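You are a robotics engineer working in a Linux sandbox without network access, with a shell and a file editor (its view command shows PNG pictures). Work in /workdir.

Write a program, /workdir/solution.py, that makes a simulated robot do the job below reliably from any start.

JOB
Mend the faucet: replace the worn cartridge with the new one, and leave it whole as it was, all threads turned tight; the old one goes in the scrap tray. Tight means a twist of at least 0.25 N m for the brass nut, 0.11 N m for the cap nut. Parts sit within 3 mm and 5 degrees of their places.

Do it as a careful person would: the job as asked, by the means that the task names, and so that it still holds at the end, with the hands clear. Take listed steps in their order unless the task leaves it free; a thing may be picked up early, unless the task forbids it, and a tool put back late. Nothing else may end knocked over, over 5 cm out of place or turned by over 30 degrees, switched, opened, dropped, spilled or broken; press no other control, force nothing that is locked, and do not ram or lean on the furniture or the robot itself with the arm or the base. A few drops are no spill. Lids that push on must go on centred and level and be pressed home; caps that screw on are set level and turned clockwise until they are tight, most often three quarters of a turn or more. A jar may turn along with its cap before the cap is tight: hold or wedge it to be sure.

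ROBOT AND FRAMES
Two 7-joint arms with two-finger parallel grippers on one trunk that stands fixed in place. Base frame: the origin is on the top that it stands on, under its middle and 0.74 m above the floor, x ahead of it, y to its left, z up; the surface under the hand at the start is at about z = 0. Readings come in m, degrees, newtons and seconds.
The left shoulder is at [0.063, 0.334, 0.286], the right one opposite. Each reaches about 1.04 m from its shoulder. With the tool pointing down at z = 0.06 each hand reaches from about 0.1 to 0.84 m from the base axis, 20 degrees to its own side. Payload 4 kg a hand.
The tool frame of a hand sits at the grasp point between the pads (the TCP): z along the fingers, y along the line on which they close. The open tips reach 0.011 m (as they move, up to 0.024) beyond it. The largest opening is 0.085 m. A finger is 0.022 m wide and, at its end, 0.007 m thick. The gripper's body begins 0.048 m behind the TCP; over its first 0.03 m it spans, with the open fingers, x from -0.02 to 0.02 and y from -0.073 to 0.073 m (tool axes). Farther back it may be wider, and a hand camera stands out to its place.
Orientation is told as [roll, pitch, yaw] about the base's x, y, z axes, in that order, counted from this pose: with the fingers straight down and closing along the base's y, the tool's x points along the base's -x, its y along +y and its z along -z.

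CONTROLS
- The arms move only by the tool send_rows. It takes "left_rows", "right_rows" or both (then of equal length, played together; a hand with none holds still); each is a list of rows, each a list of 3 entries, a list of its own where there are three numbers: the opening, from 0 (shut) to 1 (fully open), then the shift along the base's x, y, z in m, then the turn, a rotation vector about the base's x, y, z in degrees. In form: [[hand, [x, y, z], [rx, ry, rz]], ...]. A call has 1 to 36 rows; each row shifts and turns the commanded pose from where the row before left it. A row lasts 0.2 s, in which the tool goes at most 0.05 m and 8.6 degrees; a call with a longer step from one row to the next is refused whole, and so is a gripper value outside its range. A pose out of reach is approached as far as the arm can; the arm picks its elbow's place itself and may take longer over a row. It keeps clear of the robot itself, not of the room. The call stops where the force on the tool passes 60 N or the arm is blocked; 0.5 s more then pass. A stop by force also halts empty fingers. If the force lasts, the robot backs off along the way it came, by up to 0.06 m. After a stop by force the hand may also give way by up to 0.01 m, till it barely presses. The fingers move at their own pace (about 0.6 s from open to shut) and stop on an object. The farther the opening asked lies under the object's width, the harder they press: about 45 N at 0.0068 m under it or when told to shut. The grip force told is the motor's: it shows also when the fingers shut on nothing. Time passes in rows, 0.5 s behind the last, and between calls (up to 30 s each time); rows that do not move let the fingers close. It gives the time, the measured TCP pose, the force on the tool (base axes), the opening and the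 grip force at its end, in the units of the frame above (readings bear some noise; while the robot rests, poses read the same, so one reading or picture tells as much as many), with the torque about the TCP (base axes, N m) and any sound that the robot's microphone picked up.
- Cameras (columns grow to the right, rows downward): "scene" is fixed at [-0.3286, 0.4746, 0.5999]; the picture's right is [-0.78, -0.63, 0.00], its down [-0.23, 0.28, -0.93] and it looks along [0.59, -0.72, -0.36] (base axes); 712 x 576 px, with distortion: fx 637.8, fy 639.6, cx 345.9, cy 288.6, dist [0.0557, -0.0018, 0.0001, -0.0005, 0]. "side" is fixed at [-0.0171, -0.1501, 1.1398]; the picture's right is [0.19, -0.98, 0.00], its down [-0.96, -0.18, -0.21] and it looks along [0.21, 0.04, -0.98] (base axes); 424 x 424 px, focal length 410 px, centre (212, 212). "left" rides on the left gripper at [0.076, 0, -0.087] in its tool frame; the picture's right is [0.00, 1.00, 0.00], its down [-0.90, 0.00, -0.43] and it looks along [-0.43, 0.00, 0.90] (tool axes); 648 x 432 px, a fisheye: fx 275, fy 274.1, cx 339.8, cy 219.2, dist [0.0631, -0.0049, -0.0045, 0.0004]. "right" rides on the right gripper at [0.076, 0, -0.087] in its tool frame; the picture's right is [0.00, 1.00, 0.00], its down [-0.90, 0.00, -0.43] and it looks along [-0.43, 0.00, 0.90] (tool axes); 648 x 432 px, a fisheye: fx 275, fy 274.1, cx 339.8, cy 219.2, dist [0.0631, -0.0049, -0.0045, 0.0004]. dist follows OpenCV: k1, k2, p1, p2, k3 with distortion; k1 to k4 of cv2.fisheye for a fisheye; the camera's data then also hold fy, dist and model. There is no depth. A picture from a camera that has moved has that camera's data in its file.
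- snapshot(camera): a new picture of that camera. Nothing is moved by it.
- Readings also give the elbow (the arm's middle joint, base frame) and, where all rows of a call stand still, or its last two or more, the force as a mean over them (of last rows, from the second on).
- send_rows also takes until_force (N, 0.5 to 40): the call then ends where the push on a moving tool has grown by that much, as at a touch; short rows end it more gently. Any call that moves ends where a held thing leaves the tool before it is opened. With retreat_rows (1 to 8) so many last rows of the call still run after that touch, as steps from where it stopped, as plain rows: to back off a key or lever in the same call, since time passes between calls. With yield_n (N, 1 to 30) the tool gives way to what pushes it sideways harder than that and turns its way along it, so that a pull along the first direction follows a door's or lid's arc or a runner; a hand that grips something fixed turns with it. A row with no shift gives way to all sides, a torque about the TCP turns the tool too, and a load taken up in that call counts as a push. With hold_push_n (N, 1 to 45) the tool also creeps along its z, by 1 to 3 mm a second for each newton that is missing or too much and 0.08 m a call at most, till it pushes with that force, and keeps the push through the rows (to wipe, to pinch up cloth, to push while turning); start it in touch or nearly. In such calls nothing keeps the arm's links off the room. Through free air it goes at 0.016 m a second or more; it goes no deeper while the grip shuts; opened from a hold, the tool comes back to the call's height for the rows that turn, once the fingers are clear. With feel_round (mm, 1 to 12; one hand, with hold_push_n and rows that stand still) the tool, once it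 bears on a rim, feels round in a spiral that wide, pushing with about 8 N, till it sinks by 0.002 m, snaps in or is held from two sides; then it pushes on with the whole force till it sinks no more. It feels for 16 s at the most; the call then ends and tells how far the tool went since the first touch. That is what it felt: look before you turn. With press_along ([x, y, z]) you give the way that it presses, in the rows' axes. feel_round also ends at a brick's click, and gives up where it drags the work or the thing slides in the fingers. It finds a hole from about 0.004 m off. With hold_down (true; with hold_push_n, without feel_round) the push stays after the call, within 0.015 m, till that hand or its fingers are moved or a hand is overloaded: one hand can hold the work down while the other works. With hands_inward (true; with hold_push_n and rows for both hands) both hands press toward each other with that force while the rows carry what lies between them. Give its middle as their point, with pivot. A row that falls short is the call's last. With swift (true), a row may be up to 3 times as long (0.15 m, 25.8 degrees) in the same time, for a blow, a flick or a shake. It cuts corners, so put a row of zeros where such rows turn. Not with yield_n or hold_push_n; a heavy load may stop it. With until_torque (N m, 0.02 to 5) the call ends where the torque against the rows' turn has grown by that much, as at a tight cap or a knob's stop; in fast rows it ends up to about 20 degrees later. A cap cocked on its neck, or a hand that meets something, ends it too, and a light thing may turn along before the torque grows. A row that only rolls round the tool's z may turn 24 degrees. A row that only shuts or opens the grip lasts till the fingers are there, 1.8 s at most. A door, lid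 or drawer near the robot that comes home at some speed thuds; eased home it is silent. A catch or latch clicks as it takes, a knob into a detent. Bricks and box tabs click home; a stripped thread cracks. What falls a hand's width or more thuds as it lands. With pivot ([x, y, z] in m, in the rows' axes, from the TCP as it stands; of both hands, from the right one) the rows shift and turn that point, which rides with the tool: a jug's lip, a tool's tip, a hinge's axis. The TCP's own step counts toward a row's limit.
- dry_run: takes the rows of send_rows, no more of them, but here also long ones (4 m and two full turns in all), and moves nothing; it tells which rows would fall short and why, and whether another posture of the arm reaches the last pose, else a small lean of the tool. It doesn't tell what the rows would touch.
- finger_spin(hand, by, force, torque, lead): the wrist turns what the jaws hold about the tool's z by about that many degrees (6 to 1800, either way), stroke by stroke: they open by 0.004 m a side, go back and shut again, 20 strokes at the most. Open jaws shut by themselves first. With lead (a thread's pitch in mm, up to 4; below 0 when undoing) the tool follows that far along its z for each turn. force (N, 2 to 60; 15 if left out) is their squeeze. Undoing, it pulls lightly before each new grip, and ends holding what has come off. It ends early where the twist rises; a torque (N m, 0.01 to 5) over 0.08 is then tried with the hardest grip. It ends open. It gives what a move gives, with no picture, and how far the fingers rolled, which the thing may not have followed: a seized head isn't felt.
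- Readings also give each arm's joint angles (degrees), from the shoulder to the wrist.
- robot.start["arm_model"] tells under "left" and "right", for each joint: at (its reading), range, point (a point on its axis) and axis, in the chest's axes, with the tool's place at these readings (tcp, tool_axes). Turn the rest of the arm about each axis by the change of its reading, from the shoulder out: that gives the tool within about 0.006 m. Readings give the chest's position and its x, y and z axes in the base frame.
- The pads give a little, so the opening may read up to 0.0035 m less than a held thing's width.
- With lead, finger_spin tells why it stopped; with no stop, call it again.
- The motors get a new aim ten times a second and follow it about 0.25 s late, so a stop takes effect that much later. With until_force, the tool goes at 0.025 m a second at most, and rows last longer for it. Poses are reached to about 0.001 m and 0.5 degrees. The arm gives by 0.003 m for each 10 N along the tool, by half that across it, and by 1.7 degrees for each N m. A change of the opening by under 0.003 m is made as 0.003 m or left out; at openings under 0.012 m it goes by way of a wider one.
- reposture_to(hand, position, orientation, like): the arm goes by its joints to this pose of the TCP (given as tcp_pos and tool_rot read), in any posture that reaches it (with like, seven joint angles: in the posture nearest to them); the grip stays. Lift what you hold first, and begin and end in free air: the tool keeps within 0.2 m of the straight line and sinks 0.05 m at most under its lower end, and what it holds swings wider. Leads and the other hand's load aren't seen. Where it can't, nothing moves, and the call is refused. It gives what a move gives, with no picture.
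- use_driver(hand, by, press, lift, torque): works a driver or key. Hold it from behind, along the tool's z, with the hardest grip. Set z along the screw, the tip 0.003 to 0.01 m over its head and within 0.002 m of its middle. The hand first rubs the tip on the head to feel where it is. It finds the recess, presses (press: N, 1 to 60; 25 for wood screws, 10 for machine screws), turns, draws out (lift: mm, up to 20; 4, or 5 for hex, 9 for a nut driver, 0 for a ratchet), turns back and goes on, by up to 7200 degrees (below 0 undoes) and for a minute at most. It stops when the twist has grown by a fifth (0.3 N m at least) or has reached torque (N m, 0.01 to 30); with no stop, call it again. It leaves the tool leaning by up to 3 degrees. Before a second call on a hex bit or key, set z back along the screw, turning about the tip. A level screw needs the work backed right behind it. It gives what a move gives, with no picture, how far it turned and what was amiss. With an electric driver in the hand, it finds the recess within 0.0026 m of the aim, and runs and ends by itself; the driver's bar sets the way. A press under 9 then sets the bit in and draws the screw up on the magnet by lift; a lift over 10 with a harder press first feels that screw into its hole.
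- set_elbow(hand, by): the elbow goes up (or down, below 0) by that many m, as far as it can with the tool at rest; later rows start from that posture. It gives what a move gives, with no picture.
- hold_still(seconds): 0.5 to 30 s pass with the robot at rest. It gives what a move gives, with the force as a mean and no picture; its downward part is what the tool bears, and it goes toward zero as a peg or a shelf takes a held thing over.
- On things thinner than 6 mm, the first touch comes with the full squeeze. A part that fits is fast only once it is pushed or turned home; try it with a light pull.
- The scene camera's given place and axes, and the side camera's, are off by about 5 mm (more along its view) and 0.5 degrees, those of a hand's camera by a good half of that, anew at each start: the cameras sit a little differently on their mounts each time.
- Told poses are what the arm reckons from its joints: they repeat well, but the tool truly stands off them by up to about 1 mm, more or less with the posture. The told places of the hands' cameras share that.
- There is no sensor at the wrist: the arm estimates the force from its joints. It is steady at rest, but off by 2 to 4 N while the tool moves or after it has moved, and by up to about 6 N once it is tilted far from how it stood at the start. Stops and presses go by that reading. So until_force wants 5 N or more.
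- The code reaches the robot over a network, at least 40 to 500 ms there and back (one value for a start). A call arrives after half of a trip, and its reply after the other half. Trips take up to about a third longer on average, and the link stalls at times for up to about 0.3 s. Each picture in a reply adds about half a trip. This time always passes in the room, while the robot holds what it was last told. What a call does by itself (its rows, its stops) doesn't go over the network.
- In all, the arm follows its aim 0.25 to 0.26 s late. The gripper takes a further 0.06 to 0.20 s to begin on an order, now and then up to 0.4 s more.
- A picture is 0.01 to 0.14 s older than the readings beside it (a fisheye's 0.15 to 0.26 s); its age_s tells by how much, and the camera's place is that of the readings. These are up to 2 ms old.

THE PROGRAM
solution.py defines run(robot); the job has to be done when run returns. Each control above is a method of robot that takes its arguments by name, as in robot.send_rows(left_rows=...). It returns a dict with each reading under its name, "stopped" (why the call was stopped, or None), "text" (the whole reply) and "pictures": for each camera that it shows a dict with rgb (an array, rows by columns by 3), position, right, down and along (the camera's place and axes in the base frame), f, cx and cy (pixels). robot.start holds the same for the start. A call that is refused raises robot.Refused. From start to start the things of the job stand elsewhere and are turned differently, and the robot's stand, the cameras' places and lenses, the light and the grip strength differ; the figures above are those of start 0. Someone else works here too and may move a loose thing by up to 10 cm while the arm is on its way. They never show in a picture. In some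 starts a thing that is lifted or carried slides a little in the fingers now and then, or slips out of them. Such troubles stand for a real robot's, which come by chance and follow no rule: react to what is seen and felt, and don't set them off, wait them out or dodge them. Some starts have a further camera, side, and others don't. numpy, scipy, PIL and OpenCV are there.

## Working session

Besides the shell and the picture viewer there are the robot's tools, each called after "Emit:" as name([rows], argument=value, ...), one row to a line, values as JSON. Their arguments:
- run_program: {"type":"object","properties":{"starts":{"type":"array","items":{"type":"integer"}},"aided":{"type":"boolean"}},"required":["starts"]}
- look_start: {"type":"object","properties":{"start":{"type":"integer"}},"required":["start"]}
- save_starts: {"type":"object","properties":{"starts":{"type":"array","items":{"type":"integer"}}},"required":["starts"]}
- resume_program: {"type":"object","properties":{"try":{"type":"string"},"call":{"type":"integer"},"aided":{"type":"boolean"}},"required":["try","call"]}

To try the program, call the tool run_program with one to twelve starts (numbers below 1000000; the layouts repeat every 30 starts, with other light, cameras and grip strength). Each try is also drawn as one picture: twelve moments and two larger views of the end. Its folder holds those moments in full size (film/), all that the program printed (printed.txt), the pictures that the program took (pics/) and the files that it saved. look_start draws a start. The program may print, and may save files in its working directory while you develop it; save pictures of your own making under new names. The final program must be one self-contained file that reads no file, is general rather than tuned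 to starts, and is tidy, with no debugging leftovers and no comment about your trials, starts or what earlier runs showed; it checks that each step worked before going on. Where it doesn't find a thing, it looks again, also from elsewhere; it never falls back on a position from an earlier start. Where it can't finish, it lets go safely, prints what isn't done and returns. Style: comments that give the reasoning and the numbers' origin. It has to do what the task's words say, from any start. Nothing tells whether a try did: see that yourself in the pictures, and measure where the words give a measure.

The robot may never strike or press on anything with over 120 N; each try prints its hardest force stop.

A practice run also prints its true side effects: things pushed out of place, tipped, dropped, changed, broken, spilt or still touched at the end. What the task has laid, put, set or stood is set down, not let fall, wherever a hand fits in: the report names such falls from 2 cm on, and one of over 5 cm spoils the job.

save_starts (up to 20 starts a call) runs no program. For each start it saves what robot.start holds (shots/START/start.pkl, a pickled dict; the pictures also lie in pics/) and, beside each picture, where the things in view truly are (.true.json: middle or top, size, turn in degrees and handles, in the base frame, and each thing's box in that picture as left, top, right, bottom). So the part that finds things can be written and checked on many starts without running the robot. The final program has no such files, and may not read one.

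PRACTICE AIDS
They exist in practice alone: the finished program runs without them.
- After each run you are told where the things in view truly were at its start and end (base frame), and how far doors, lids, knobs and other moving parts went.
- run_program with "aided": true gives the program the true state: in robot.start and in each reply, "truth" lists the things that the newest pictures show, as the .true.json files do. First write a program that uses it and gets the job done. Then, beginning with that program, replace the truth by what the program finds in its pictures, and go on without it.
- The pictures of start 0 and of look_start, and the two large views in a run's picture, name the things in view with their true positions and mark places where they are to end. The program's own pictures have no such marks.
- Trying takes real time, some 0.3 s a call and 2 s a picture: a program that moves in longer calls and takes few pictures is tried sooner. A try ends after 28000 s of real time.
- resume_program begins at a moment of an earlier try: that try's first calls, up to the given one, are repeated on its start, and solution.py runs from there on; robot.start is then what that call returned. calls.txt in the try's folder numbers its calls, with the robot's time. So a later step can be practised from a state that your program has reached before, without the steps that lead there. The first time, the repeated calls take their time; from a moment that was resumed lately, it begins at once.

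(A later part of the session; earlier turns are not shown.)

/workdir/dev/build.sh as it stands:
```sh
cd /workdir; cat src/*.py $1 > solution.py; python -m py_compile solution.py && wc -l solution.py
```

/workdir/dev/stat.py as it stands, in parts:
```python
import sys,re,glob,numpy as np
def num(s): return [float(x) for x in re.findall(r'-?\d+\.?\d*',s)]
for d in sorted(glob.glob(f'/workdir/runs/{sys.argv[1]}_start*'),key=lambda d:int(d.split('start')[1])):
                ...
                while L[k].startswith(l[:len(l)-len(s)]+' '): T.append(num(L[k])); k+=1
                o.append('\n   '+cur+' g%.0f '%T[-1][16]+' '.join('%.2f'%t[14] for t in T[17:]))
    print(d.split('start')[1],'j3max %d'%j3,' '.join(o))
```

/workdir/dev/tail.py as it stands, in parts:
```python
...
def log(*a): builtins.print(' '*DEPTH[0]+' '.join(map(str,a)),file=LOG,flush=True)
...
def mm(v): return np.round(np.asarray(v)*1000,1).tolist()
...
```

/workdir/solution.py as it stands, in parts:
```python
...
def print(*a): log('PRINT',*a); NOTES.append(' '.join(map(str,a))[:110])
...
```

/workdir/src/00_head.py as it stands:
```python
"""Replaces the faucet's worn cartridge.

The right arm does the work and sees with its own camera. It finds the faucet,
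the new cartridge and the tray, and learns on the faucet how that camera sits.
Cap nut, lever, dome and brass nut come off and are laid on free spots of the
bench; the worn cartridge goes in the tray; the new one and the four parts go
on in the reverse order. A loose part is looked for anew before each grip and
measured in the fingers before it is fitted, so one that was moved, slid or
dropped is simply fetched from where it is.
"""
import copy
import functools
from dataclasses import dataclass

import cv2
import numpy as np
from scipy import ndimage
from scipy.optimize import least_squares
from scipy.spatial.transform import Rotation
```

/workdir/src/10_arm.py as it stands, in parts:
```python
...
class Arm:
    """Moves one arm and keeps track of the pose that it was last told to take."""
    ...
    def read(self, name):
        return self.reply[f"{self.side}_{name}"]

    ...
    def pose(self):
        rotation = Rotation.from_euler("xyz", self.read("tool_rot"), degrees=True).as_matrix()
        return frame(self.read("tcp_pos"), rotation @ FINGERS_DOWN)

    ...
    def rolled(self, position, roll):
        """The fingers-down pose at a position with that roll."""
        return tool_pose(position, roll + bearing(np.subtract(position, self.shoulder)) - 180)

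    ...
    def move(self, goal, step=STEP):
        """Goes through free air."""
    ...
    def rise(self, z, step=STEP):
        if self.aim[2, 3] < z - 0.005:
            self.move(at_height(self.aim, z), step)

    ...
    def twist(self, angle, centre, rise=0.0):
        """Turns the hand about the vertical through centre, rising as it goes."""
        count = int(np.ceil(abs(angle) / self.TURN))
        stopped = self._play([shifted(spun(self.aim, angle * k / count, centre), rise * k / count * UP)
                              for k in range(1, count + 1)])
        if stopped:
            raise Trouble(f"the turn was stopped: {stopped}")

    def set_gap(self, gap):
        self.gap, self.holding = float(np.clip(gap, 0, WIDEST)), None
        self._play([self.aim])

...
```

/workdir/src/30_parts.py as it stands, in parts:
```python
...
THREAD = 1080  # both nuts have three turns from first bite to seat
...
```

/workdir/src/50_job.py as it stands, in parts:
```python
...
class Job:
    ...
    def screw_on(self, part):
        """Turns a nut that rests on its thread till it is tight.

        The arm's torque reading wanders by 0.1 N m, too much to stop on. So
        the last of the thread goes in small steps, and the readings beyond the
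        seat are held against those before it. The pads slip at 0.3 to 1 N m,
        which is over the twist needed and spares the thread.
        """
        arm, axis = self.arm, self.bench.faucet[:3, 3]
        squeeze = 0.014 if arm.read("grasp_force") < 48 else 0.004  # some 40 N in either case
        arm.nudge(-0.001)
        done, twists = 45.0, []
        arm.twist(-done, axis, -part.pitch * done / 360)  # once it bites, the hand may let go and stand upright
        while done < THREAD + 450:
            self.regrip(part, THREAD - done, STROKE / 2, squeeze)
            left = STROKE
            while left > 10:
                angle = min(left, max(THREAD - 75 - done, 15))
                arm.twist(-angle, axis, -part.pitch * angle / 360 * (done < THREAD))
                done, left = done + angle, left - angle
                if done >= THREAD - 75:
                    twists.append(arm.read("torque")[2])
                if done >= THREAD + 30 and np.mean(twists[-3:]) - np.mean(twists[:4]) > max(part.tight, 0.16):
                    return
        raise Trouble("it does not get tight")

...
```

```bash
cd /workdir; sed -n 196,232p runs/012_start56/log.txt | cut -c1-175; python - <<'E'
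import re,glob
def num(s): return [float(x) for x in re.findall(r'-?\d+\.?\d*',s)]
import os
s=open('dev/stat.py').read()
s=s.replace("T[-1][16]+' '.join('%.2f'%t[14] for t in T[17:])","T[-1][15]+' '.join('%.2f'%t[13] for t in T[17:] if t[15]>10)")
open('dev/stat.py','w').write(s)
E
python dev/stat.py 012 tq
```

```text
   t 304.1 [217.7, -468.0, 245.9] e [-0.2, 0.1, 0.9] [0.2, -8.0, -149.9] F [1.1, 0.0, -1.2] Tz -0.16 op 0.0248 g 61.2 j [-35, -7, -3, 125, 7, 65, 58] 
   t 306.8 [274.5, -198.4, 245.4] e [-0.6, -0.5, 0.4] [0.2, -7.9, -74.9] F [2.8, -1.2, -0.1] Tz 0.0 op 0.0248 g 60.1 j [2, 0, -38, 120, 8, 64, 62] 
   SHOT 23
   find_in_hand new cartridge d [0.2, 0.0, 1.0] [0.0, 0.2, 0.0] share 0.74 [275.4, -200.4, 171.1] yaw -74.9 tilt 0.3 TRUE [0.275, -0.2] yaw 44.0 tilt 0 z [0.172, 0.272] (0.1s)
  t 308.3 [275.3, -197.9, 222.3] e [0.2, -0.0, 0.2] [0.2, -8.0, -74.9] F [0.8, -1.5, -0.6] Tz 0.08 op 0.0248 g 60.6 j [2, 3, -39, 122, 10, 59, 58] 
  t 311.8 [275.0, -197.9, 171.5] e [-0.1, -0.0, 3.4] [0.2, -8.0, -75.0] F [1.3, -0.2, -0.2] Tz 0.0 op 0.0248 g 60.4 j [2, 10, -42, 128, 18, 50, 48] r15: TOUCH
 t 313.0 [275.0, -197.9, 171.4] e [-0.1, -0.0, -0.1] [0.2, -8.0, -75.0] F [1.5, -0.3, -0.9] Tz -0.01 op 0.0412 g 0.1 j [2, 10, -42, 128, 18, 50, 48] 
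 t 314.4 [275.0, -197.6, 245.2] e [-0.1, 0.3, 0.2] [0.2, -8.0, -75.0] F [1.3, -0.3, -1.5] Tz -0.23 op 0.0412 g 0.0 j [-3, 0, -42, 119, 8, 64, 61] 
FIT brass nut
 TAKE brass nut
  plan brass nut tilt 0 roll 68 (0.1s)
  t 315.3 [275.0, -197.5, 245.1] e [-0.1, 0.4, 0.1] [0.2, -8.0, -75.0] F [1.4, -0.2, -1.5] Tz -0.23 op 0.0412 g 0.1 j [-3, 0, -42, 119, 8, 64, 61] 
  t 316.9 [430.6, -179.8, 244.9] e [0.9, -0.2, -0.1] [0.0, 0.1, -90.2] F [1.5, -1.6, 0.3] Tz -0.15 op 0.0673 g 0.1 j [-4, 20, -35, 99, 12, 66, 56] 
  SHOT 24
  find_standing brass nut [430.7, -179.8, 0.0] yaw 0.0 tilt 0.0 share 0.74 TRUE [0.429, -0.18] yaw -69.0 tilt 0 z [0.0, 0.018] (0.1s)
  find_standing brass nut None share 0.00  (0.0s)
  plan brass nut tilt 0 roll 68 (0.1s)
  t 318.8 [429.8, -179.5, 245.2] e [-0.2, 0.1, 0.2] [0.2, 0.1, -90.1] F [1.3, -1.7, 0.1] Tz -0.02 op 0.0673 g 0.0 j [7, 17, -19, 99, 6, 64, 62] 
  t 321.0 [430.5, -179.8, 60.7] e [-0.2, -0.0, -0.3] [0.1, 0.0, -90.1] F [1.1, -1.4, -0.1] Tz 0.1 op 0.0673 g 0.0 j [13, 34, -13, 114, 13, 33, 55] 
  SHOT 25
  find_standing brass nut [450.2, -196.1, 0.0] yaw 0.0 tilt 0.0 share 0.09 TRUE [0.481, -0.241] yaw -70.0 tilt 0 z [0.0, 0.018] (0.1s)
  find_standing brass nut None share 0.00  (0.0s)
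  plan brass nut tilt 0 roll 68 (0.1s)
  t 323.4 [431.0, -179.5, 245.9] e [0.3, 0.3, 0.9] [0.2, 0.1, -90.1] F [1.1, -0.2, -1.5] Tz -0.23 op 0.0673 g 0.1 j [8, 17, -19, 99, 6, 65, 62] 
  SHOT 26
  find_standing brass nut [487.5, -247.0, 0.0] yaw 0.0 tilt 0.0 share 0.75 TRUE [0.486, -0.247] yaw -70.0 tilt 0 z [0.0, 0.018] (0.1s)
  find_standing brass nut None share 0.00  (0.0s)
  plan brass nut tilt 0 roll 49 (0.1s)
  t 325.4 [487.4, -247.1, 245.1] e [-0.1, -0.1, 0.1] [0.2, 0.1, -119.9] F [0.3, -1.7, -1.0] Tz -0.18 op 0.0673 g 0.0 j [4, 21, -10, 93, 4, 66, 46] 
  SHOT 27
  find_standing brass nut [488.2, -246.8, 0.0] yaw 0.0 tilt 0.0 share 0.71 TRUE [0.486, -0.247] yaw -70.0 tilt 0 z [0.0, 0.018] (0.1s)
  find_standing brass nut None share 0.00  (0.0s)
  plan brass nut tilt 0 roll 49 (0.1s)
  t 327.9 [488.4, -247.0, 59.9] e [0.2, -0.2, -1.1] [0.2, 0.1, -119.9] F [1.6, 0.0, -0.9] Tz -0.02 op 0.0673 g 0.1 j [6, 37, -7, 107, 7, 36, 43] 
  SHOT 28
  find_standing brass nut [487.2, -246.9, 0.0] yaw 0.0 tilt 0.0 share 0.74 TRUE [0.486, -0.247] yaw -70.0 tilt 0 z [0.0, 0.018] (0.1s)
  find_standing brass nut None share 0.00  (0.0s)
30 j3max 120 
   bra g41 0.00 0.26 0.27 0.23 0.07 0.22 0.11 0.81 0.77 
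   cap g41 0.32 0.24 0.40 -0.02 0.34 0.63 0.20 0.50
31 j3max 51 
   bra g23 0.08 0.04 -0.03 -0.03 -0.09 0.09 0.44 0.05 0.36 
   cap g24 0.02 -0.08 0.10 0.16 0.10 0.04 0.18 0.18 0.14 0.19 0.10 0.14 0.12 -0.01 0.37 0.17
34 j3max 74 
   bra g20 0.01 0.09 0.10 0.01 0.00 0.54 0.36 0.40 
   cap g20 -0.03 -0.09 -0.08 -0.14 0.14 0.14 0.37 -0.10
38 j3max 38 
   bra g19 -0.10 -0.19 -0.08 0.01 -0.10 0.40 0.31 0.41 
   cap g16 -0.04 -0.05 -0.13 0.04 0.10 0.17 0.07 0.10 -0.06 -0.03 -0.11 0.11 0.05 0.01 0.13 0.09 0.29
39 j3max 33 
   bra g44 -0.06 -0.04 -0.05 -0.15 -0.13 0.24 1.28 0.48 
   cap g44 -0.04 -0.17 0.00 -0.02 0.03 0.21 0.39 0.22
43 j3max 72 
   bra g24 0.03 0.09 0.03 0.06 0.05 0.12 -0.06 0.59 0.30 0.38 
   cap g24 0.04 0.05 0.04 0.11 0.21 0.23 0.22 0.17 0.33
44 j3max 44 
   bra g29 -0.03 -0.01 0.05 0.07 0.14 0.15 0.15 0.27 0.48 0.11 0.41 
   cap g21 -0.07 -0.07 0.02 0.09 0.03 0.19 0.30 0.27
48 j3max 71 
   bra g44 0.05 -0.06 -0.03 -0.11 -0.01 0.14 0.45 1.07 0.52 
   cap g44 -0.03 -0.16 0.03 -0.02 0.15 0.19 0.16 0.58
50 j3max 64 
   bra g45 0.17 0.21 0.29 0.26 0.23 0.59 1.26 1.10 
   cap g45 0.09 0.19 0.14 0.10 0.07 0.15 0.34 0.66 0.42
52 j3max 73 
   bra g41 0.05 0.07 0.02 -0.07 0.18 0.73 0.50 0.97 
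   cap g41 -0.05 0.13 0.01 0.28 0.15 0.11 0.44 0.26 0.24
53 j3max 85 
   bra g43 0.06 -0.05 0.09 0.01 -0.09 0.00 0.61 1.16 0.32 
   cap g43 -0.01 0.05 0.11 0.04 0.07 0.16 0.44 0.12
56 j3max 43 
   bra g26 -0.03 -0.03 0.06 0.10 0.00 0.07 -0.07 0.51 0.26 0.60 
   cap g23 -0.11 0.07 0.04 0.16 0.01 0.24 0.26 0.09 0.23 0.06 0.26 0.15 0.24
```

```bash
cd /workdir; grep -n "SCREW_ON\|END" runs/012_start38/log.txt; awk '/SCREW_ON cap/{f=1} f' runs/012_start38/log.txt | head -20 | cut -c1-150; tail -42 runs/012_start38/calls.txt | cut -c1-120 | head -14; for n in 30 31 34 38 39 43 44 48 50 52 53 56; do echo -n "$n: "; grep -m1 "calibrate" runs/012_start$n/log.txt | sed 's/.*TRUE//' | tr '\n' ' '; grep "END cap" runs/012_start$n/log.txt; done
```

```text
227: SCREW_ON brass nut
360: SCREW_ON cap nut
403:END cap nut TRUE [0.275, -0.25] yaw -16.0 tilt 0 z [0.189, 0.204]
404:END lever TRUE [0.276, -0.213] yaw -91.0 tilt 0 z [0.163, 0.189]
405:END dome TRUE [0.275, -0.25] yaw -90.0 tilt 0 z [0.129, 0.161]
406:END brass nut TRUE [0.275, -0.25] yaw -27.0 tilt 0 z [0.13, 0.148]
407:END worn cartridge TRUE [0.298, -0.54] yaw -157.0 tilt 0 z [0.004, 0.104]
408:END new cartridge TRUE [0.275, -0.25] yaw 167.0 tilt 0 z [0.098, 0.198]
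 SCREW_ON cap nut
  t 498.6 [275.0, -249.7, 217.5] e [0.1, 0.3, 1.0] [0.0, -0.5, -90.7] F [-1.6, -1.6, 5.2] Tz 0.16 op 0.0261 g 49.0 j [12, -4, -8, 128, 0, 56, 69] 
  t 500.4 [275.4, -249.8, 217.4] e [0.3, 0.3, 1.0] [0.0, -0.6, -135.5] F [-2.2, -1.6, 5.2] Tz 0.09 op 0.0261 g 49.4 j [9, -3, -10, 128, 0, 56, 25] 
  t 501.4 [275.4, -249.9, 216.3] e [0.3, 0.2, -0.1] [0.0, -0.6, -135.5] F [-1.7, -1.3, 2.1] Tz 0.12 op 0.0393 g 0.1 j [9, -3, -10, 128, 0, 56, 25] 
  t 505.1 [275.2, -249.7, 217.6] e [0.3, 0.5, 0.1] [0.1, -0.2, -17.0] F [-0.5, -0.9, 0.6] Tz 0.0 op 0.0393 g 0.2 j [16, -4, -4, 129, 0, 55, 143] 
  t 506.1 [275.1, -250.1, 217.6] e [0.2, 0.1, 0.1] [0.0, -0.2, -17.0] F [-0.5, -1.4, 0.6] Tz -0.01 op 0.0261 g 19.1 j [16, -4, -4, 129, 0, 55, 143] 
  t 514.4 [275.1, -250.0, 216.8] e [0.3, 0.2, 0.1] [0.0, -0.1, 57.1] F [0.1, -1.1, -0.9] Tz -0.02 op 0.0261 g 18.3 j [-1, -4, -20, 128, -2, 55, -140] 
  t 516.3 [275.0, -249.9, 217.8] e [0.2, 0.3, 1.1] [0.0, -0.1, 57.1] F [-0.8, -0.6, -0.2] Tz -0.09 op 0.0396 g 0.0 j [-1, -4, -20, 128, -2, 55, -140] 
  t 524.1 [275.5, -249.4, 218.0] e [0.6, 0.8, 1.3] [0.0, -0.1, -16.8] F [-1.1, -0.8, 0.0] Tz -0.04 op 0.0396 g 0.0 j [16, -4, -4, 128, 0, 55, 144] 
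  t 525.1 [275.3, -250.0, 218.0] e [0.3, -0.0, 0.6] [-0.2, -0.1, -16.8] F [-1.4, -0.6, 0.4] Tz -0.03 op 0.0267 g 19.1 j [16, -4, -4, 128, 0, 56, 143] 
  t 533.4 [275.2, -249.7, 217.3] e [0.5, 0.4, 0.7] [-0.1, 0.1, 57.3] F [-0.1, -1.3, 0.4] Tz -0.04 op 0.0267 g 19.0 j [0, -4, -19, 128, -1, 55, -141] 
  t 535.3 [275.2, -249.7, 218.0] e [0.5, 0.4, 1.4] [-0.1, 0.1, 57.3] F [-0.9, -1.8, 0.4] Tz -0.14 op 0.0393 g 0.1 j [0, -4, -19, 128, -1, 56, -141] 
  t 543.1 [275.2, -249.6, 217.7] e [0.3, 0.6, 1.8] [0.1, -0.1, -16.5] F [-1.0, -1.2, 0.2] Tz 0.09 op 0.0393 g 0.2 j [16, -4, -4, 128, 0, 55, 144] 
  t 544.3 [275.1, -250.0, 217.7] e [0.2, 0.1, 0.6] [0.0, -0.1, -17.0] F [-0.9, -1.4, 0.3] Tz 0.09 op 0.0261 g 19.3 j [16, -4, -4, 128, 0, 55, 143] 
  t 552.6 [275.0, -250.0, 216.9] e [0.2, 0.2, 0.6] [-0.1, -0.1, 57.3] F [0.9, -1.7, 0.3] Tz 0.01 op 0.0261 g 18.7 j [0, -4, -19, 128, -2, 55, -140] 
  t 554.5 [274.9, -250.1, 217.8] e [0.1, 0.1, 1.5] [-0.1, -0.1, 57.3] F [-0.4, -1.6, -0.6] Tz 0.12 op 0.0396 g 0.1 j [0, -4, -19, 128, -2, 55, -140] 
  t 562.3 [275.3, -249.8, 217.9] e [0.4, 0.4, 2.8] [0.3, 0.0, -16.8] F [-0.9, -1.0, 0.3] Tz -0.02 op 0.0396 g 0.1 j [16, -4, -3, 129, -1, 55, 144] 
  t 563.4 [275.1, -250.3, 217.9] e [0.2, -0.1, 0.4] [0.2, 0.0, -16.8] F [-0.9, -0.9, 0.5] Tz 0.0 op 0.0267 g 19.3 j [16, -4, -3, 128, 0, 55, 144] 
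  t 566.7 [274.8, -250.3, 217.6] e [-0.1, -0.0, 0.4] [0.1, -0.1, -119.0] F [-2.3, -2.8, 0.5] Tz -0.04 op 0.0267 g 19.2 j [10, -4, -9, 128, 0, 55, 42] 
  t 567.7 [274.8, -250.2, 217.6] e [-0.1, 0.1, 0.5] [0.2, -0.3, -133.8] F [-2.7, -4.1, 0.0] Tz -0.05 op 0.0267 g 19.2 j [10, -4, -10, 128, 0, 56, 27] 
237 496.1 s send_rows
238 497.9 s send_rows
239 498.6 s send_rows
240 500.4 s send_rows
241 501.4 s send_rows
242 505.1 s send_rows
243 506.1 s send_rows
244 514.4 s send_rows
245 516.3 s send_rows
246 524.1 s send_rows
247 525.1 s send_rows
248 533.4 s send_rows
249 535.3 s send_rows
250 543.1 s send_rows
30:  [0.275, -0.2] yaw -90.0 tilt 0 z [0.189, 0.204] (0.5s) END cap nut TRUE [0.275, -0.2] yaw -34.0 tilt 0 z [0.189, 0.204]
31:  [0.275, 0.15] yaw -90.0 tilt 0 z [0.189, 0.204] (0.4s) END cap nut TRUE [0.275, 0.15] yaw -28.0 tilt 0 z [0.189, 0.204]
34:  [0.175, -0.2] yaw -90.0 tilt 0 z [0.189, 0.204] (0.4s) END cap nut TRUE [0.175, -0.2] yaw -38.0 tilt 0 z [0.189, 0.204]
38:  [0.275, -0.25] yaw -90.0 tilt 0 z [0.189, 0.204] (0.4s) END cap nut TRUE [0.275, -0.25] yaw -16.0 tilt 0 z [0.189, 0.204]
39:  [0.275, -0.25] yaw -90.0 tilt 0 z [0.189, 0.204] (0.4s) END cap nut TRUE [0.275, -0.25] yaw -30.0 tilt 0 z [0.189, 0.204]
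43:  [0.275, 0.05] yaw -90.0 tilt 0 z [0.189, 0.204] (0.4s) END cap nut TRUE [0.275, 0.05] yaw -27.0 tilt 0 z [0.189, 0.204]
44:  [0.225, -0.2] yaw -90.0 tilt 0 z [0.189, 0.204] (0.4s) END cap nut TRUE [0.225, -0.2] yaw -17.0 tilt 0 z [0.189, 0.204]
48:  [0.275, -0.05] yaw -90.0 tilt 0 z [0.189, 0.204] (0.4s) END cap nut TRUE [0.275, -0.05] yaw -20.0 tilt 0 z [0.189, 0.204]
50:  [0.325, 0.1] yaw -90.0 tilt 0 z [0.189, 0.204] (0.4s) END cap nut TRUE [0.325, 0.1] yaw -26.0 tilt 0 z [0.189, 0.204]
52:  [0.275, 0.05] yaw -90.0 tilt 0 z [0.189, 0.204] (0.5s) END cap nut TRUE [0.275, 0.05] yaw -33.0 tilt 0 z [0.189, 0.204]
53:  [0.275, -0.05] yaw -90.0 tilt 0 z [0.189, 0.204] (0.4s) END cap nut TRUE [0.275, -0.05] yaw -29.0 tilt 0 z [0.189, 0.204]
56:  [0.275, -0.2] yaw -90.0 tilt 0 z [0.189, 0.204] (0.5s) END cap nut TRUE [0.275, -0.2] yaw -27.0 tilt 0 z [0.189, 0.204]
```

```bash
cd /workdir; cat > dev/e9.py <<'E'

def run(robot):
    arm=Arm(robot,'right'); arm.gap=0.039
    axis=arm.pose[:3,3].copy()
    def show(tag): print(tag,'op',arm.read('opening'),'g',arm.read('grasp_force'),'Tz',arm.read('torque')[2],'z',arm.read('tcp_pos')[2],arm.sounds)
    for sq in (0.002,0.004,0.005,0.006,0.007,0.008,0.01,0.014,0.027):
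        arm.set_gap(0.039); arm.set_gap(0.027-sq); show('sq %.3f'%sq)
    z=arm.aim[2,3]
    for k in range(4):
        arm.set_gap(0.039); arm.move(arm.rolled([axis[0],axis[1],z-0.0008*k],143)); arm.set_gap(0.0)
        if k<3: arm.twist(-286,axis,-0.0008); show('stroke')
        else:
            for i in range(19): arm.twist(-15,axis); show('step')
    arm.set_gap(0.045); arm.rise(0.28)
E
cat src/00_head.py src/10_arm.py dev/e9.py > solution.py
```

```text
(no output)
```

Emit:
resume_program(try="012_start38", call=242, aided=true)

```text
start 38: the program ran to its end; ended at 606 s after 54 calls; force stops 0; side effects: none; picture: runs/013_start38/film.png
truly, at the start (base frame, m): new cartridge middle [0.404, -0.218, 0.05], turned 168.0 degrees; trim dome middle [0.275, -0.25, 0.145], turned -90.0 degrees; faucet lever middle [0.275, -0.212, 0.176], turned -90.0 degrees; cap nut middle [0.275, -0.25, 0.197], turned -90.0 degrees; scrap top [0.296, -0.548, 0.004], turned -65.0 degrees; scrap tray middle [0.296, -0.548, 0.016], turned -65.0 degrees; leaflet middle [0.546, 0.057, 0.133], turned -92.0 degrees
truly, at the end (base frame, m): new cartridge middle [0.275, -0.25, 0.148], turned 167.0 degrees; trim dome middle [0.275, -0.25, 0.145], turned -90.0 degrees; faucet lever middle [0.276, -0.213, 0.176], turned -91.0 degrees; cap nut middle [0.275, -0.25, 0.197], turned -16.0 degrees; worn cartridge middle [0.298, -0.54, 0.054], turned -157.0 degrees; scrap top [0.296, -0.548, 0.004], turned -65.0 degrees; scrap tray middle [0.296, -0.548, 0.016], turned -65.0 degrees; leaflet middle [0.546, 0.057, 0.133], turned -92.0 degrees
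sq 0.002 op 0.0261 g 3.4 Tz 0.05 z 0.2177 []
sq 0.004 op 0.0261 g 18.3 Tz -0.01 z 0.2176 []
sq 0.005 op 0.0261 g 23.8 Tz -0.04 z 0.2185 []
sq 0.006 op 0.0261 g 28.5 Tz 0.01 z 0.2177 []
sq 0.007 op 0.0261 g 38.3 Tz -0.07 z 0.2186 []
sq 0.008 op 0.0261 g 47.7 Tz -0.12 z 0.2186 []
sq 0.010 op 0.0261 g 39.6 Tz -0.02 z 0.2178 []
sq 0.014 op 0.0261 g 48.7 Tz -0.01 z 0.2178 []
sq 0.027 op 0.0261 g 49.1 Tz -0.02 z 0.2178 []
stroke op 0.0261 g 48.5 Tz 0.02 z 0.2177 []
stroke op 0.0267 g 48.7 Tz -0.08 z 0.2171 []
stroke op 0.0261 g 48.2 Tz -0.13 z 0.2169 []
step op 0.0267 g 48.3 Tz -0.07 z 0.2181 []
step op 0.0267 g 48.9 Tz 0.09 z 0.2181 []
step op 0.0267 g 49.0 Tz -0.02 z 0.218 []
step op 0.0267 g 49.0 Tz -0.13 z 0.218 []
step op 0.0267 g 48.7 Tz -0.1 z 0.218 []
step op 0.0267 g 49.1 Tz -0.01 z 0.2179 []
step op 0.0267 g 48.8 Tz -0.07 z 0.218 []
step op 0.0267 g 48.9 Tz -0.09 z 0.2179 []
step op 0.0267 g 48.4 Tz -0.09 z 0.2179 []
step op 0.0267 g 48.8 Tz 0.03 z 0.2178 []
step op 0.0267 g 48.7 Tz 0.08 z 0.2178 []
step op 0.0267 g 48.6 Tz 0.39 z 0.2177 []
step op 0.0261 g 48.6 Tz 0.38 z 0.2177 []
step op 0.0267 g 49.0 Tz 0.45 z 0.2176 []
step op 0.0261 g 49.5 Tz 0.32 z 0.2177 []
step op 0.0267 g 48.5 Tz 0.43 z 0.2178 []
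step op 0.0261 g 48.6 Tz 0.24 z 0.218 []
step op 0.0267 g 49.1 Tz 0.51 z 0.2182 []
step op 0.0261 g 48.9 Tz 0.16 z 0.2185 []
```

```bash
cd /workdir; cat > dev/ih.py <<'E'
import sys,re,glob,numpy as np
def num(s): return [float(x) for x in re.findall(r'-?\d+\.?\d*',s)]
R={}
for d in sorted(sum([glob.glob(f'/workdir/runs/{r}_start*') for r in sys.argv[1:]],[])):
    for l in open(d+'/log.txt'):
        s=l.strip()
        if s.startswith('find_in_hand') and 'TRUE' in s:
            n=num(s); name=s.split(' d ')[0][13:]
            # d(3) turn(3) share pos(3) yaw tilt | tx ty yaw tilt z0 z1
            R.setdefault(name,[]).append((d.split('start')[1],n[0],n[2],n[4],n[6],n[7]-n[12]*1e3,n[8]-n[13]*1e3,n[9]-n[16]*1e3,n[11],n[15]))
for k,v in R.items():
    a=np.array([x[1:] for x in v]); print(k,len(v),'zerr mean %.1f sd %.1f'%(a[:,6].mean(),a[:,6].std()),'| true drop sd %.1f'%((a[:,1]+a[:,6]).std()),'xy sd',a[:,4:6].std(0).round(1))
    for x in v:
        if abs(x[2])>2.5 or abs(x[7])>2.5 or x[9]>3 or x[8]>4: print('   ',x[0],'slide %.1f drop %.1f swing %.1f share %.2f err %.1f %.1f %.1f tilt %.1f true %.0f'%x[1:])
E
python dev/ih.py 012
```

```text
cap nut 24 zerr mean -0.1 sd 0.8 | true drop sd 1.0 xy sd [0.5 0.6]
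    34 slide -0.6 drop -3.1 swing -0.8 share 0.74 err -1.3 0.9 2.5 tilt 0.7 true 1
    48 slide 0.3 drop -3.6 swing -3.1 share 0.67 err 0.2 0.0 0.5 tilt 3.2 true 0
    56 slide -0.3 drop -2.6 swing -0.3 share 0.80 err 0.4 -0.2 0.2 tilt 0.4 true 0
lever 24 zerr mean -0.1 sd 0.8 | true drop sd 0.7 xy sd [20.1 13. ]
    43 slide 0.1 drop 0.2 swing -3.5 share 0.59 err 2.3 -38.3 2.8 tilt 3.4 true 1
dome 24 zerr mean 0.9 sd 0.6 | true drop sd 1.5 xy sd [0.5 0.6]
    43 slide -0.9 drop -4.7 swing -5.2 share 0.50 err -0.7 -0.3 -0.9 tilt 5.1 true 1
    48 slide 0.4 drop -3.1 swing -0.3 share 0.62 err 0.4 -0.6 1.8 tilt 0.2 true 0
brass nut 24 zerr mean -0.1 sd 0.7 | true drop sd 2.6 xy sd [0.6 0.4]
    34 slide -0.5 drop -3.1 swing -1.0 share 0.63 err 1.2 -0.4 1.8 tilt 1.1 true 0
    43 slide 0.6 drop 2.7 swing -1.7 share 0.79 err 1.1 -0.1 -0.2 tilt 1.6 true 0
    48 slide 0.6 drop 10.9 swing -0.9 share 0.76 err 0.0 -0.2 0.0 tilt 1.2 true 0
worn cartridge 13 zerr mean -0.4 sd 0.5 | true drop sd 0.5 xy sd [0.9 0.5]
new cartridge 12 zerr mean -0.2 sd 0.6 | true drop sd 0.4 xy sd [0.5 0.5]
```

```bash
cd /workdir; python - <<'E'
s=open('src/50_job.py').read()
s=s.replace('''        squeeze = 0.014 if arm.read("grasp_force") < 48 else 0.004  # some 40 N in either case
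''','''        # The grip grows to its full force over 6.8 mm, once the pads have given by 1.5 mm. This asks for 40 N.
        squeeze = 0.0015 + 0.0068 * 40 / max(arm.read("grasp_force"), 20)
''')
s=s.replace('''                if done >= THREAD + 30 and np.mean(twists[-3:]) - np.mean(twists[:4]) > max(part.tight, 0.16):''','''                if done >= THREAD + 45 and np.mean(twists[-4:]) - np.mean(twists[:4]) > max(part.tight, 0.2):''')
s=s.replace("The pads slip at 0.3 to 1 N m,","The pads slip at 0.3 N m on the cap and 0.9 on the brass nut,")
open('src/50_job.py','w').write(s)
E
sh dev/build.sh dev/tail.py
```

```text
1523 solution.py
```

Emit:
run_program(starts=[62,63,65,66,67,69,70,71,72,75,76,77], aided=true)

```text
start 62: the program ran to its end; ended at 635 s after 284 calls; force stops 0; side effects: none; picture: runs/014_start62/film.png
truly, at the start (base frame, m): new cartridge middle [0.457, -0.095, 0.05], turned 6.0 degrees; trim dome middle [0.325, -0.1, 0.145], turned -90.0 degrees; faucet lever middle [0.325, -0.062, 0.176], turned -90.0 degrees; cap nut middle [0.325, -0.1, 0.197], turned -90.0 degrees; scrap top [0.357, -0.332, 0.004], turned -91.0 degrees; scrap tray middle [0.357, -0.332, 0.016], turned -91.0 degrees; leaflet middle [0.635, 0.055, 0.133], turned -79.0 degrees
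truly, at the end (base frame, m): new cartridge middle [0.325, -0.1, 0.148], turned 21.0 degrees; trim dome middle [0.325, -0.1, 0.145], turned -89.0 degrees; faucet lever middle [0.325, -0.062, 0.176], turned -90.0 degrees; cap nut middle [0.325, -0.1, 0.197], turned -26.0 degrees; worn cartridge middle [0.356, -0.329, 0.054], turned -135.0 degrees; scrap top [0.357, -0.332, 0.004], turned -91.0 degrees; scrap tray middle [0.357, -0.332, 0.016], turned -91.0 degrees; leaflet middle [0.635, 0.055, 0.133], turned -79.0 degrees
t=635 wall=1815 The faucet is mended.

start 63: the program ran to its end; ended at 646 s after 277 calls; force stops 0; side effects: none; picture: runs/014_start63/film.png
truly, at the start (base frame, m): new cartridge middle [0.166, -0.375, 0.05], turned 156.0 degrees; trim dome middle [0.225, -0.15, 0.145], turned -90.0 degrees; faucet lever middle [0.225, -0.112, 0.176], turned -90.0 degrees; cap nut middle [0.225, -0.15, 0.197], turned -90.0 degrees; scrap top [0.402, -0.3, 0.004], turned -86.0 degrees; scrap tray middle [0.402, -0.3, 0.016], turned -86.0 degrees; leaflet middle [0.533, 0.112, 0.133], turned -101.0 degrees
truly, at the end (base frame, m): new cartridge middle [0.225, -0.15, 0.148], turned -129.0 degrees; trim dome middle [0.225, -0.15, 0.145], turned -105.0 degrees; faucet lever middle [0.225, -0.113, 0.176], turned -89.0 degrees; cap nut middle [0.225, -0.15, 0.197], turned -26.0 degrees; worn cartridge middle [0.402, -0.296, 0.054], turned -135.0 degrees; scrap top [0.402, -0.3, 0.004], turned -86.0 degrees; scrap tray middle [0.402, -0.3, 0.016], turned -86.0 degrees
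t=646 wall=1860 The faucet is mended.

start 65: the program ran to its end; ended at 604 s after 284 calls; force stops 0; side effects: none; picture: runs/014_start65/film.png
truly, at the start (base frame, m): new cartridge middle [0.283, -0.001, 0.05], turned 162.0 degrees; trim dome middle [0.325, 0.1, 0.145], turned -90.0 degrees; faucet lever middle [0.325, 0.138, 0.176], turned -90.0 degrees; cap nut middle [0.325, 0.1, 0.197], turned -90.0 degrees; scrap top [0.326, -0.153, 0.004], turned -79.0 degrees; leaflet middle [0.628, 0.248, 0.133], turned -85.0 degrees; scrap tray middle [0.326, -0.153, 0.016], turned -79.0 degrees
truly, at the end (base frame, m): new cartridge middle [0.325, 0.1, 0.148], turned 161.0 degrees; trim dome middle [0.325, 0.1, 0.145], turned -90.0 degrees; faucet lever middle [0.325, 0.137, 0.176], turned -90.0 degrees; cap nut middle [0.325, 0.1, 0.197], turned -26.0 degrees; worn cartridge middle [0.326, -0.148, 0.054], turned -108.0 degrees; scrap top [0.326, -0.153, 0.004], turned -79.0 degrees; scrap tray middle [0.326, -0.153, 0.016], turned -79.0 degrees; leaflet middle [0.628, 0.248, 0.133], turned -85.0 degrees
t=604 wall=1918 The faucet is mended.

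start 66: the program ran to its end; ended at 632 s after 275 calls; force stops 0; side effects: none; picture: runs/014_start66/film.png
truly, at the start (base frame, m): new cartridge middle [0.139, -0.232, 0.05], turned -20.0 degrees; trim dome middle [0.225, -0.1, 0.145], turned -90.0 degrees; faucet lever middle [0.225, -0.062, 0.176], turned -90.0 degrees; cap nut middle [0.225, -0.1, 0.197], turned -90.0 degrees; scrap top [0.251, -0.292, 0.004], turned -109.0 degrees; supply hose carton middle [0.6, -0.37, 0.038], turned -85.0 degrees; leaflet middle [0.5, 0.184, 0.133], turned -98.0 degrees; scrap tray middle [0.251, -0.292, 0.016], turned -109.0 degrees
truly, at the end (base frame, m): new cartridge middle [0.225, -0.1, 0.148], turned -23.0 degrees; trim dome middle [0.225, -0.1, 0.145], turned -90.0 degrees; faucet lever middle [0.227, -0.063, 0.176], turned -94.0 degrees; cap nut middle [0.225, -0.1, 0.197], turned -28.0 degrees; worn cartridge middle [0.254, -0.288, 0.054], turned -136.0 degrees; scrap top [0.251, -0.292, 0.004], turned -109.0 degrees; scrap tray middle [0.251, -0.292, 0.016], turned -109.0 degrees
t=632 wall=1838 The faucet is mended.

start 67: the program ran to its end; ended at 623 s after 291 calls; force stops 0; side effects: none; picture: runs/014_start67/film.png
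truly, at the start (base frame, m): new cartridge middle [0.217, -0.103, 0.05], turned 168.0 degrees; trim dome middle [0.325, -0.1, 0.145], turned -90.0 degrees; faucet lever middle [0.325, -0.062, 0.176], turned -90.0 degrees; cap nut middle [0.325, -0.1, 0.197], turned -90.0 degrees; scrap top [0.319, -0.324, 0.004], turned -156.0 degrees; scrap tray middle [0.319, -0.324, 0.016], turned -156.0 degrees; leaflet middle [0.62, 0.212, 0.133], turned -90.0 degrees; supply hose carton middle [0.7, -0.37, 0.038], turned -85.0 degrees
truly, at the end (base frame, m): new cartridge middle [0.325, -0.1, 0.148], turned 153.0 degrees; trim dome middle [0.325, -0.1, 0.145], turned -88.0 degrees; faucet lever middle [0.325, -0.062, 0.176], turned -90.0 degrees; cap nut middle [0.325, -0.1, 0.197], turned -26.0 degrees; worn cartridge middle [0.319, -0.32, 0.054], turned -118.0 degrees; scrap top [0.319, -0.324, 0.004], turned -156.0 degrees; scrap tray middle [0.319, -0.324, 0.016], turned -156.0 degrees
t=623 wall=1808 brass nut: it slipped out of the fingers | The faucet is mended.

start 69: the program ran to its end; ended at 604 s after 266 calls; force stops 0; side effects: none; picture: runs/014_start69/film.png
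truly, at the start (base frame, m): new cartridge middle [0.261, -0.366, 0.05], turned 79.0 degrees; trim dome middle [0.275, -0.25, 0.145], turned -90.0 degrees; faucet lever middle [0.275, -0.212, 0.176], turned -90.0 degrees; cap nut middle [0.275, -0.25, 0.197], turned -90.0 degrees; scrap top [0.316, -0.524, 0.004], turned -87.0 degrees; leaflet middle [0.544, -0.034, 0.133], turned -86.0 degrees; scrap tray middle [0.316, -0.524, 0.016], turned -87.0 degrees
truly, at the end (base frame, m): new cartridge middle [0.275, -0.25, 0.148], turned 108.0 degrees; trim dome middle [0.275, -0.25, 0.145], turned -90.0 degrees; faucet lever middle [0.275, -0.212, 0.176], turned -90.0 degrees; cap nut middle [0.275, -0.25, 0.197], turned -31.0 degrees; worn cartridge middle [0.315, -0.516, 0.054], turned -151.0 degrees; scrap top [0.316, -0.524, 0.004], turned -87.0 degrees; leaflet middle [0.544, -0.034, 0.133], turned -86.0 degrees; scrap tray middle [0.316, -0.524, 0.016], turned -87.0 degrees
t=604 wall=1803 The faucet is mended.

start 70: the program ran to its end; ended at 634 s after 282 calls; force stops 0; side effects: none; picture: runs/014_start70/film.png
truly, at the start (base frame, m): new cartridge middle [0.052, -0.16, 0.05], turned 26.0 degrees; trim dome middle [0.225, -0.2, 0.145], turned -90.0 degrees; faucet lever middle [0.225, -0.162, 0.176], turned -90.0 degrees; cap nut middle [0.225, -0.2, 0.197], turned -90.0 degrees; scrap top [0.265, -0.392, 0.004], turned -36.0 degrees; leaflet middle [0.472, 0.064, 0.133], turned -72.0 degrees; scrap tray middle [0.265, -0.392, 0.016], turned -36.0 degrees
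truly, at the end (base frame, m): new cartridge middle [0.225, -0.2, 0.148], turned -34.0 degrees; trim dome middle [0.225, -0.2, 0.145], turned -84.0 degrees; faucet lever middle [0.226, -0.163, 0.176], turned -91.0 degrees; cap nut middle [0.225, -0.2, 0.197], turned -26.0 degrees; worn cartridge middle [0.267, -0.384, 0.054], turned -156.0 degrees; scrap top [0.265, -0.392, 0.004], turned -36.0 degrees; scrap tray middle [0.265, -0.392, 0.016], turned -36.0 degrees; leaflet middle [0.472, 0.064, 0.133], turned -72.0 degrees
t=634 wall=1875 The faucet is mended.

start 71: the program ran to its end; ended at 694 s after 310 calls; force stops 0; side effects: none; picture: runs/014_start71/film.png
truly, at the start (base frame, m): new cartridge middle [0.413, -0.01, 0.05], turned -175.0 degrees; trim dome middle [0.325, 0.0, 0.145], turned -90.0 degrees; faucet lever middle [0.325, 0.038, 0.176], turned -90.0 degrees; cap nut middle [0.325, 0.0, 0.197], turned -90.0 degrees; scrap top [0.211, -0.197, 0.004], turned -108.0 degrees; scrap tray middle [0.211, -0.197, 0.016], turned -108.0 degrees
truly, at the end (base frame, m): new cartridge middle [0.325, 0.0, 0.148], turned -161.0 degrees; trim dome middle [0.325, 0.0, 0.145], turned -95.0 degrees; faucet lever middle [0.326, 0.037, 0.176], turned -91.0 degrees; cap nut middle [0.325, 0.0, 0.197], turned -17.0 degrees; worn cartridge middle [0.214, -0.192, 0.054], turned -87.0 degrees; scrap top [0.211, -0.197, 0.004], turned -108.0 degrees; scrap tray middle [0.211, -0.197, 0.016], turned -108.0 degrees; leaflet middle [0.631, 0.176, 0.133], turned -90.0 degrees
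t=694 wall=2056 brass nut: it slipped out of the fingers | lever: it slipped out of the fingers | cap nut: the fingers shut to 13 mm, not on it | The faucet is mended.

start 72: the program ran to its end; ended at 700 s after 276 calls; force stops 0; side effects: none; picture: runs/014_start72/film.png
truly, at the start (base frame, m): new cartridge middle [0.207, 0.079, 0.05], turned -161.0 degrees; trim dome middle [0.325, 0.1, 0.145], turned -90.0 degrees; faucet lever middle [0.325, 0.138, 0.176], turned -90.0 degrees; cap nut middle [0.325, 0.1, 0.197], turned -90.0 degrees; scrap top [0.267, -0.193, 0.004], turned -96.0 degrees; scrap tray middle [0.267, -0.193, 0.016], turned -96.0 degrees
truly, at the end (base frame, m): new cartridge middle [0.325, 0.1, 0.148], turned -173.0 degrees; trim dome middle [0.325, 0.1, 0.145], turned -90.0 degrees; faucet lever middle [0.326, 0.137, 0.176], turned -92.0 degrees; cap nut middle [0.325, 0.1, 0.197], turned -27.0 degrees; worn cartridge middle [0.27, -0.188, 0.054], turned 174.0 degrees; scrap top [0.267, -0.193, 0.004], turned -96.0 degrees; scrap tray middle [0.267, -0.193, 0.016], turned -96.0 degrees
t=700 wall=1956 The faucet is mended.

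start 75: the program ran to its end; ended at 664 s after 278 calls; force stops 0; side effects: none; picture: runs/014_start75/film.png
truly, at the start (base frame, m): new cartridge middle [0.122, 0.047, 0.05], turned -25.0 degrees; trim dome middle [0.275, 0.15, 0.145], turned -90.0 degrees; faucet lever middle [0.275, 0.188, 0.176], turned -90.0 degrees; cap nut middle [0.275, 0.15, 0.197], turned -90.0 degrees; scrap top [0.333, -0.143, 0.004], turned -100.0 degrees; leaflet middle [0.547, 0.374, 0.133], turned -111.0 degrees
truly, at the end (base frame, m): new cartridge middle [0.275, 0.15, 0.148], turned -41.0 degrees; trim dome middle [0.275, 0.15, 0.145], turned -118.0 degrees; faucet lever middle [0.275, 0.187, 0.176], turned -91.0 degrees; cap nut middle [0.275, 0.15, 0.197], turned -28.0 degrees; worn cartridge middle [0.334, -0.136, 0.054], turned -117.0 degrees; scrap top [0.333, -0.143, 0.004], turned -100.0 degrees; leaflet middle [0.547, 0.374, 0.133], turned -111.0 degrees; scrap tray middle [0.333, -0.143, 0.016], turned -100.0 degrees
t=664 wall=2004 The faucet is mended.

start 76: the program ran to its end; ended at 627 s after 283 calls; force stops 0; side effects: none; picture: runs/014_start76/film.png
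truly, at the start (base frame, m): new cartridge middle [0.169, -0.16, 0.05], turned 118.0 degrees; trim dome middle [0.225, -0.05, 0.145], turned -90.0 degrees; faucet lever middle [0.225, -0.012, 0.176], turned -90.0 degrees; cap nut middle [0.225, -0.05, 0.197], turned -90.0 degrees; scrap top [0.301, -0.235, 0.004], turned -59.0 degrees; scrap tray middle [0.301, -0.235, 0.016], turned -59.0 degrees; leaflet middle [0.477, 0.281, 0.133], turned -93.0 degrees
truly, at the end (base frame, m): new cartridge middle [0.225, -0.05, 0.148], turned 118.0 degrees; trim dome middle [0.225, -0.05, 0.145], turned -90.0 degrees; faucet lever middle [0.226, -0.013, 0.176], turned -91.0 degrees; cap nut middle [0.225, -0.05, 0.197], turned -26.0 degrees; worn cartridge middle [0.302, -0.232, 0.054], turned -134.0 degrees; scrap top [0.301, -0.235, 0.004], turned -59.0 degrees; scrap tray middle [0.301, -0.235, 0.016], turned -59.0 degrees; leaflet middle [0.477, 0.281, 0.133], turned -93.0 degrees
t=626 wall=1925 The faucet is mended.

start 77: the program ran to its end; ended at 623 s after 272 calls; force stops 0; side effects: none; picture: runs/014_start77/film.png
truly, at the start (base frame, m): new cartridge middle [0.28, -0.317, 0.05], turned -168.0 degrees; trim dome middle [0.325, -0.1, 0.145], turned -90.0 degrees; faucet lever middle [0.325, -0.062, 0.176], turned -90.0 degrees; cap nut middle [0.325, -0.1, 0.197], turned -90.0 degrees; scrap top [0.5, -0.31, 0.004], turned -61.0 degrees; scrap tray middle [0.5, -0.31, 0.016], turned -61.0 degrees
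truly, at the end (base frame, m): new cartridge middle [0.325, -0.1, 0.148], turned -138.0 degrees; trim dome middle [0.325, -0.1, 0.145], turned -90.0 degrees; faucet lever middle [0.324, -0.063, 0.176], turned -89.0 degrees; cap nut middle [0.325, -0.1, 0.197], turned -26.0 degrees; worn cartridge middle [0.498, -0.304, 0.054], turned -120.0 degrees; scrap top [0.5, -0.31, 0.004], turned -61.0 degrees; scrap tray middle [0.5, -0.31, 0.016], turned -61.0 degrees
t=622 wall=1841 The faucet is mended.
```

```bash
cd /workdir; python dev/stat.py 014 fit | cut -c1-330; python dev/stat.py 014 tq; python dev/ih.py 014
```

```text
62 j3max 73 | new | bra | dom snap | lev y0.4 snap y-0.5 | cap
63 j3max 58 | new | bra | dom SLIDE(dom -1.1 4.7 3) snap | lev y0.2 snap y0.0 | cap
65 j3max 64 | new | bra | dom snap | lev y-0.2 snap y0.1 | cap
66 j3max 123 | new | bra | dom snap | lev y-2.9 snap y-3.0 | cap
67 j3max 84 PRINT brass nut: it slipped out of the fingers SEARCH brass nut y-0.2 | new | bra | dom SLIDE(dom 0.7 2.9 -0) snap | lev y0.4 snap y0.0 | cap
69 j3max 39 | new | bra | dom snap | lev y0.5 snap y-1.0 | cap
70 j3max 116 SLIDE(lev 0.4 -0.5 -3) SLIDE(bra -0.4 -2.6 -0) | new | bra | dom snap | lev y0.0 snap y-1.5 | cap
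71 j3max 69 PRINT brass nut: it slipped out of the fingers SEARCH brass nut | new | bra | dom SLIDE(dom -1.1 4.5 2) snap | lev PRINT lever: it slipped out of the fingers SEARCH lever | lev y-0.5 snap y-0.9 | cap PRINT cap nut: the fingers shut to 13 mm, not on it SEARCH cap nut | cap
72 j3max 62 | new | bra | dom snap | lev y0.0 snap y-1.2 | cap
75 j3max 64 | new | bra SLIDE(bra 0.7 6.2 -0) | dom SLIDE(dom -1.0 4.3 2) snap | lev y0.4 snap y0.0 | cap
76 j3max 79 | new | bra | dom snap | lev y-1.8 snap y-1.7 | cap
77 j3max 81 | new | bra | dom snap | lev y2.1 snap y1.5 | cap
62 j3max 73 
   bra g45 -0.16 -0.13 -0.20 -0.24 0.00 -0.19 0.45 0.42 -0.02 0.75 
   cap g30 -0.21 -0.20 -0.26 -0.24 -0.01 -0.05 -0.14 0.07 -0.08 0.03 -0.08
63 j3max 58 
   bra g40 0.00 -0.05 -0.12 0.10 0.00 0.01 -0.04 0.76 0.51 0.20 
   cap g34 -0.04 -0.06 -0.11 0.01 -0.08 0.16 0.23 0.48 0.16
65 j3max 64 
   bra g35 0.14 -0.02 0.01 0.10 0.00 -0.01 -0.35 0.63 -0.17 0.64 0.09 0.66 0.20 
   cap g30 -0.04 0.04 -0.01 0.00 -0.06 0.05 0.23 0.30 -0.01 0.37
66 j3max 123 
   bra g30 0.01 0.00 0.02 -0.01 0.14 0.03 0.45 0.62 0.34 0.62 
   cap g31 -0.04 0.08 0.01 0.12 0.11 0.26 0.42 0.09 0.39
67 j3max 84 
   bra g34 0.14 0.07 0.13 0.13 0.19 0.14 0.68 0.68 0.01 
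   cap g37 -0.09 -0.01 0.10 0.11 0.10 0.22 0.26 0.11 0.32 0.15 0.46 0.17 0.34
69 j3max 39 
   bra g36 0.10 -0.15 0.02 0.00 0.11 0.64 1.11 0.36 0.68 
   cap g36 0.06 0.25 0.17 0.12 0.18 0.28 0.60 0.40 0.45
70 j3max 116 
   bra g40 0.15 0.10 0.11 0.12 0.06 0.06 0.53 0.53 0.87 0.39 
   cap g34 0.09 0.20 0.14 0.11 0.13 0.21 0.28 0.41 0.30 0.37
71 j3max 69 
   bra g31 0.14 -0.02 -0.01 0.01 0.07 -0.08 0.40 0.11 0.74 0.28 
   cap g29 -0.04 0.06 0.07 -0.10 -0.04 0.05 0.09 -0.07 0.21 0.04 0.34 0.06 0.37
72 j3max 62 
   bra g55 -0.01 0.06 0.11 -0.14 -0.04 0.53 0.16 0.78 0.23 
   cap g36 0.02 0.02 0.01 0.05 0.11 0.17 0.18 0.46 0.17 0.43
75 j3max 64 
   bra g29 0.05 0.05 -0.10 -0.20 -0.02 0.00 0.58 -0.16 0.53 0.22 
   cap g26 -0.15 -0.13 0.05 -0.09 0.13 0.13 0.15 0.40 0.23
76 j3max 79 
   bra g45 0.09 0.04 0.07 0.04 -0.04 0.01 0.46 0.49 0.74 0.43 
   cap g29 -0.05 0.01 0.02 -0.10 0.13 0.24 0.16 0.32 0.10 0.30
77 j3max 81 
   bra g42 -0.18 -0.32 -0.08 -0.06 -0.36 0.08 -0.02 0.35 0.26 
   cap g27 -0.14 0.00 -0.25 -0.38 -0.13 -0.11 0.12 0.21 -0.14
cap nut 24 zerr mean -0.2 sd 0.7 | true drop sd 1.2 xy sd [0.6 0.6]
lever 24 zerr mean 0.1 sd 1.4 | true drop sd 1.3 xy sd [15.7  8.6]
    70 slide 0.4 drop -0.5 swing -2.9 share 0.46 err -33.3 -18.0 4.9 tilt 2.8 true 3
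    70 slide -0.2 drop 0.4 swing -1.3 share 0.61 err 0.1 -37.6 2.8 tilt 1.2 true 2
    72 slide -0.5 drop 0.4 swing -2.1 share 0.74 err -1.7 -38.5 2.9 tilt 2.1 true 2
dome 24 zerr mean 0.2 sd 1.7 | true drop sd 1.0 xy sd [0.8 0.5]
    63 slide -1.1 drop 4.7 swing 2.6 share 0.73 err -1.1 0.9 -4.9 tilt 2.6 true 0
    67 slide 0.7 drop 2.9 swing -0.5 share 0.82 err 0.6 -0.4 1.8 tilt 0.4 true 1
    71 slide -1.1 drop 4.5 swing 2.4 share 0.54 err -1.2 0.5 -3.6 tilt 2.2 true 0
    72 slide 0.2 drop -1.1 swing -1.8 share 0.67 err 0.0 0.1 2.6 tilt 1.7 true 0
    75 slide -1.0 drop 4.3 swing 2.3 share 0.72 err -0.7 0.5 -3.3 tilt 2.1 true 0
brass nut 24 zerr mean -0.4 sd 0.4 | true drop sd 1.7 xy sd [0.4 0.6]
    70 slide -0.4 drop -2.6 swing -0.2 share 0.65 err -0.2 -0.8 0.4 tilt 0.7 true 1
    75 slide 0.7 drop 6.2 swing -0.1 share 0.69 err 0.5 0.5 -0.5 tilt 0.4 true 0
worn cartridge 12 zerr mean -0.8 sd 0.6 | true drop sd 0.4 xy sd [0.7 0.6]
new cartridge 12 zerr mean -0.4 sd 0.5 | true drop sd 0.2 xy sd [0.8 0.5]
```

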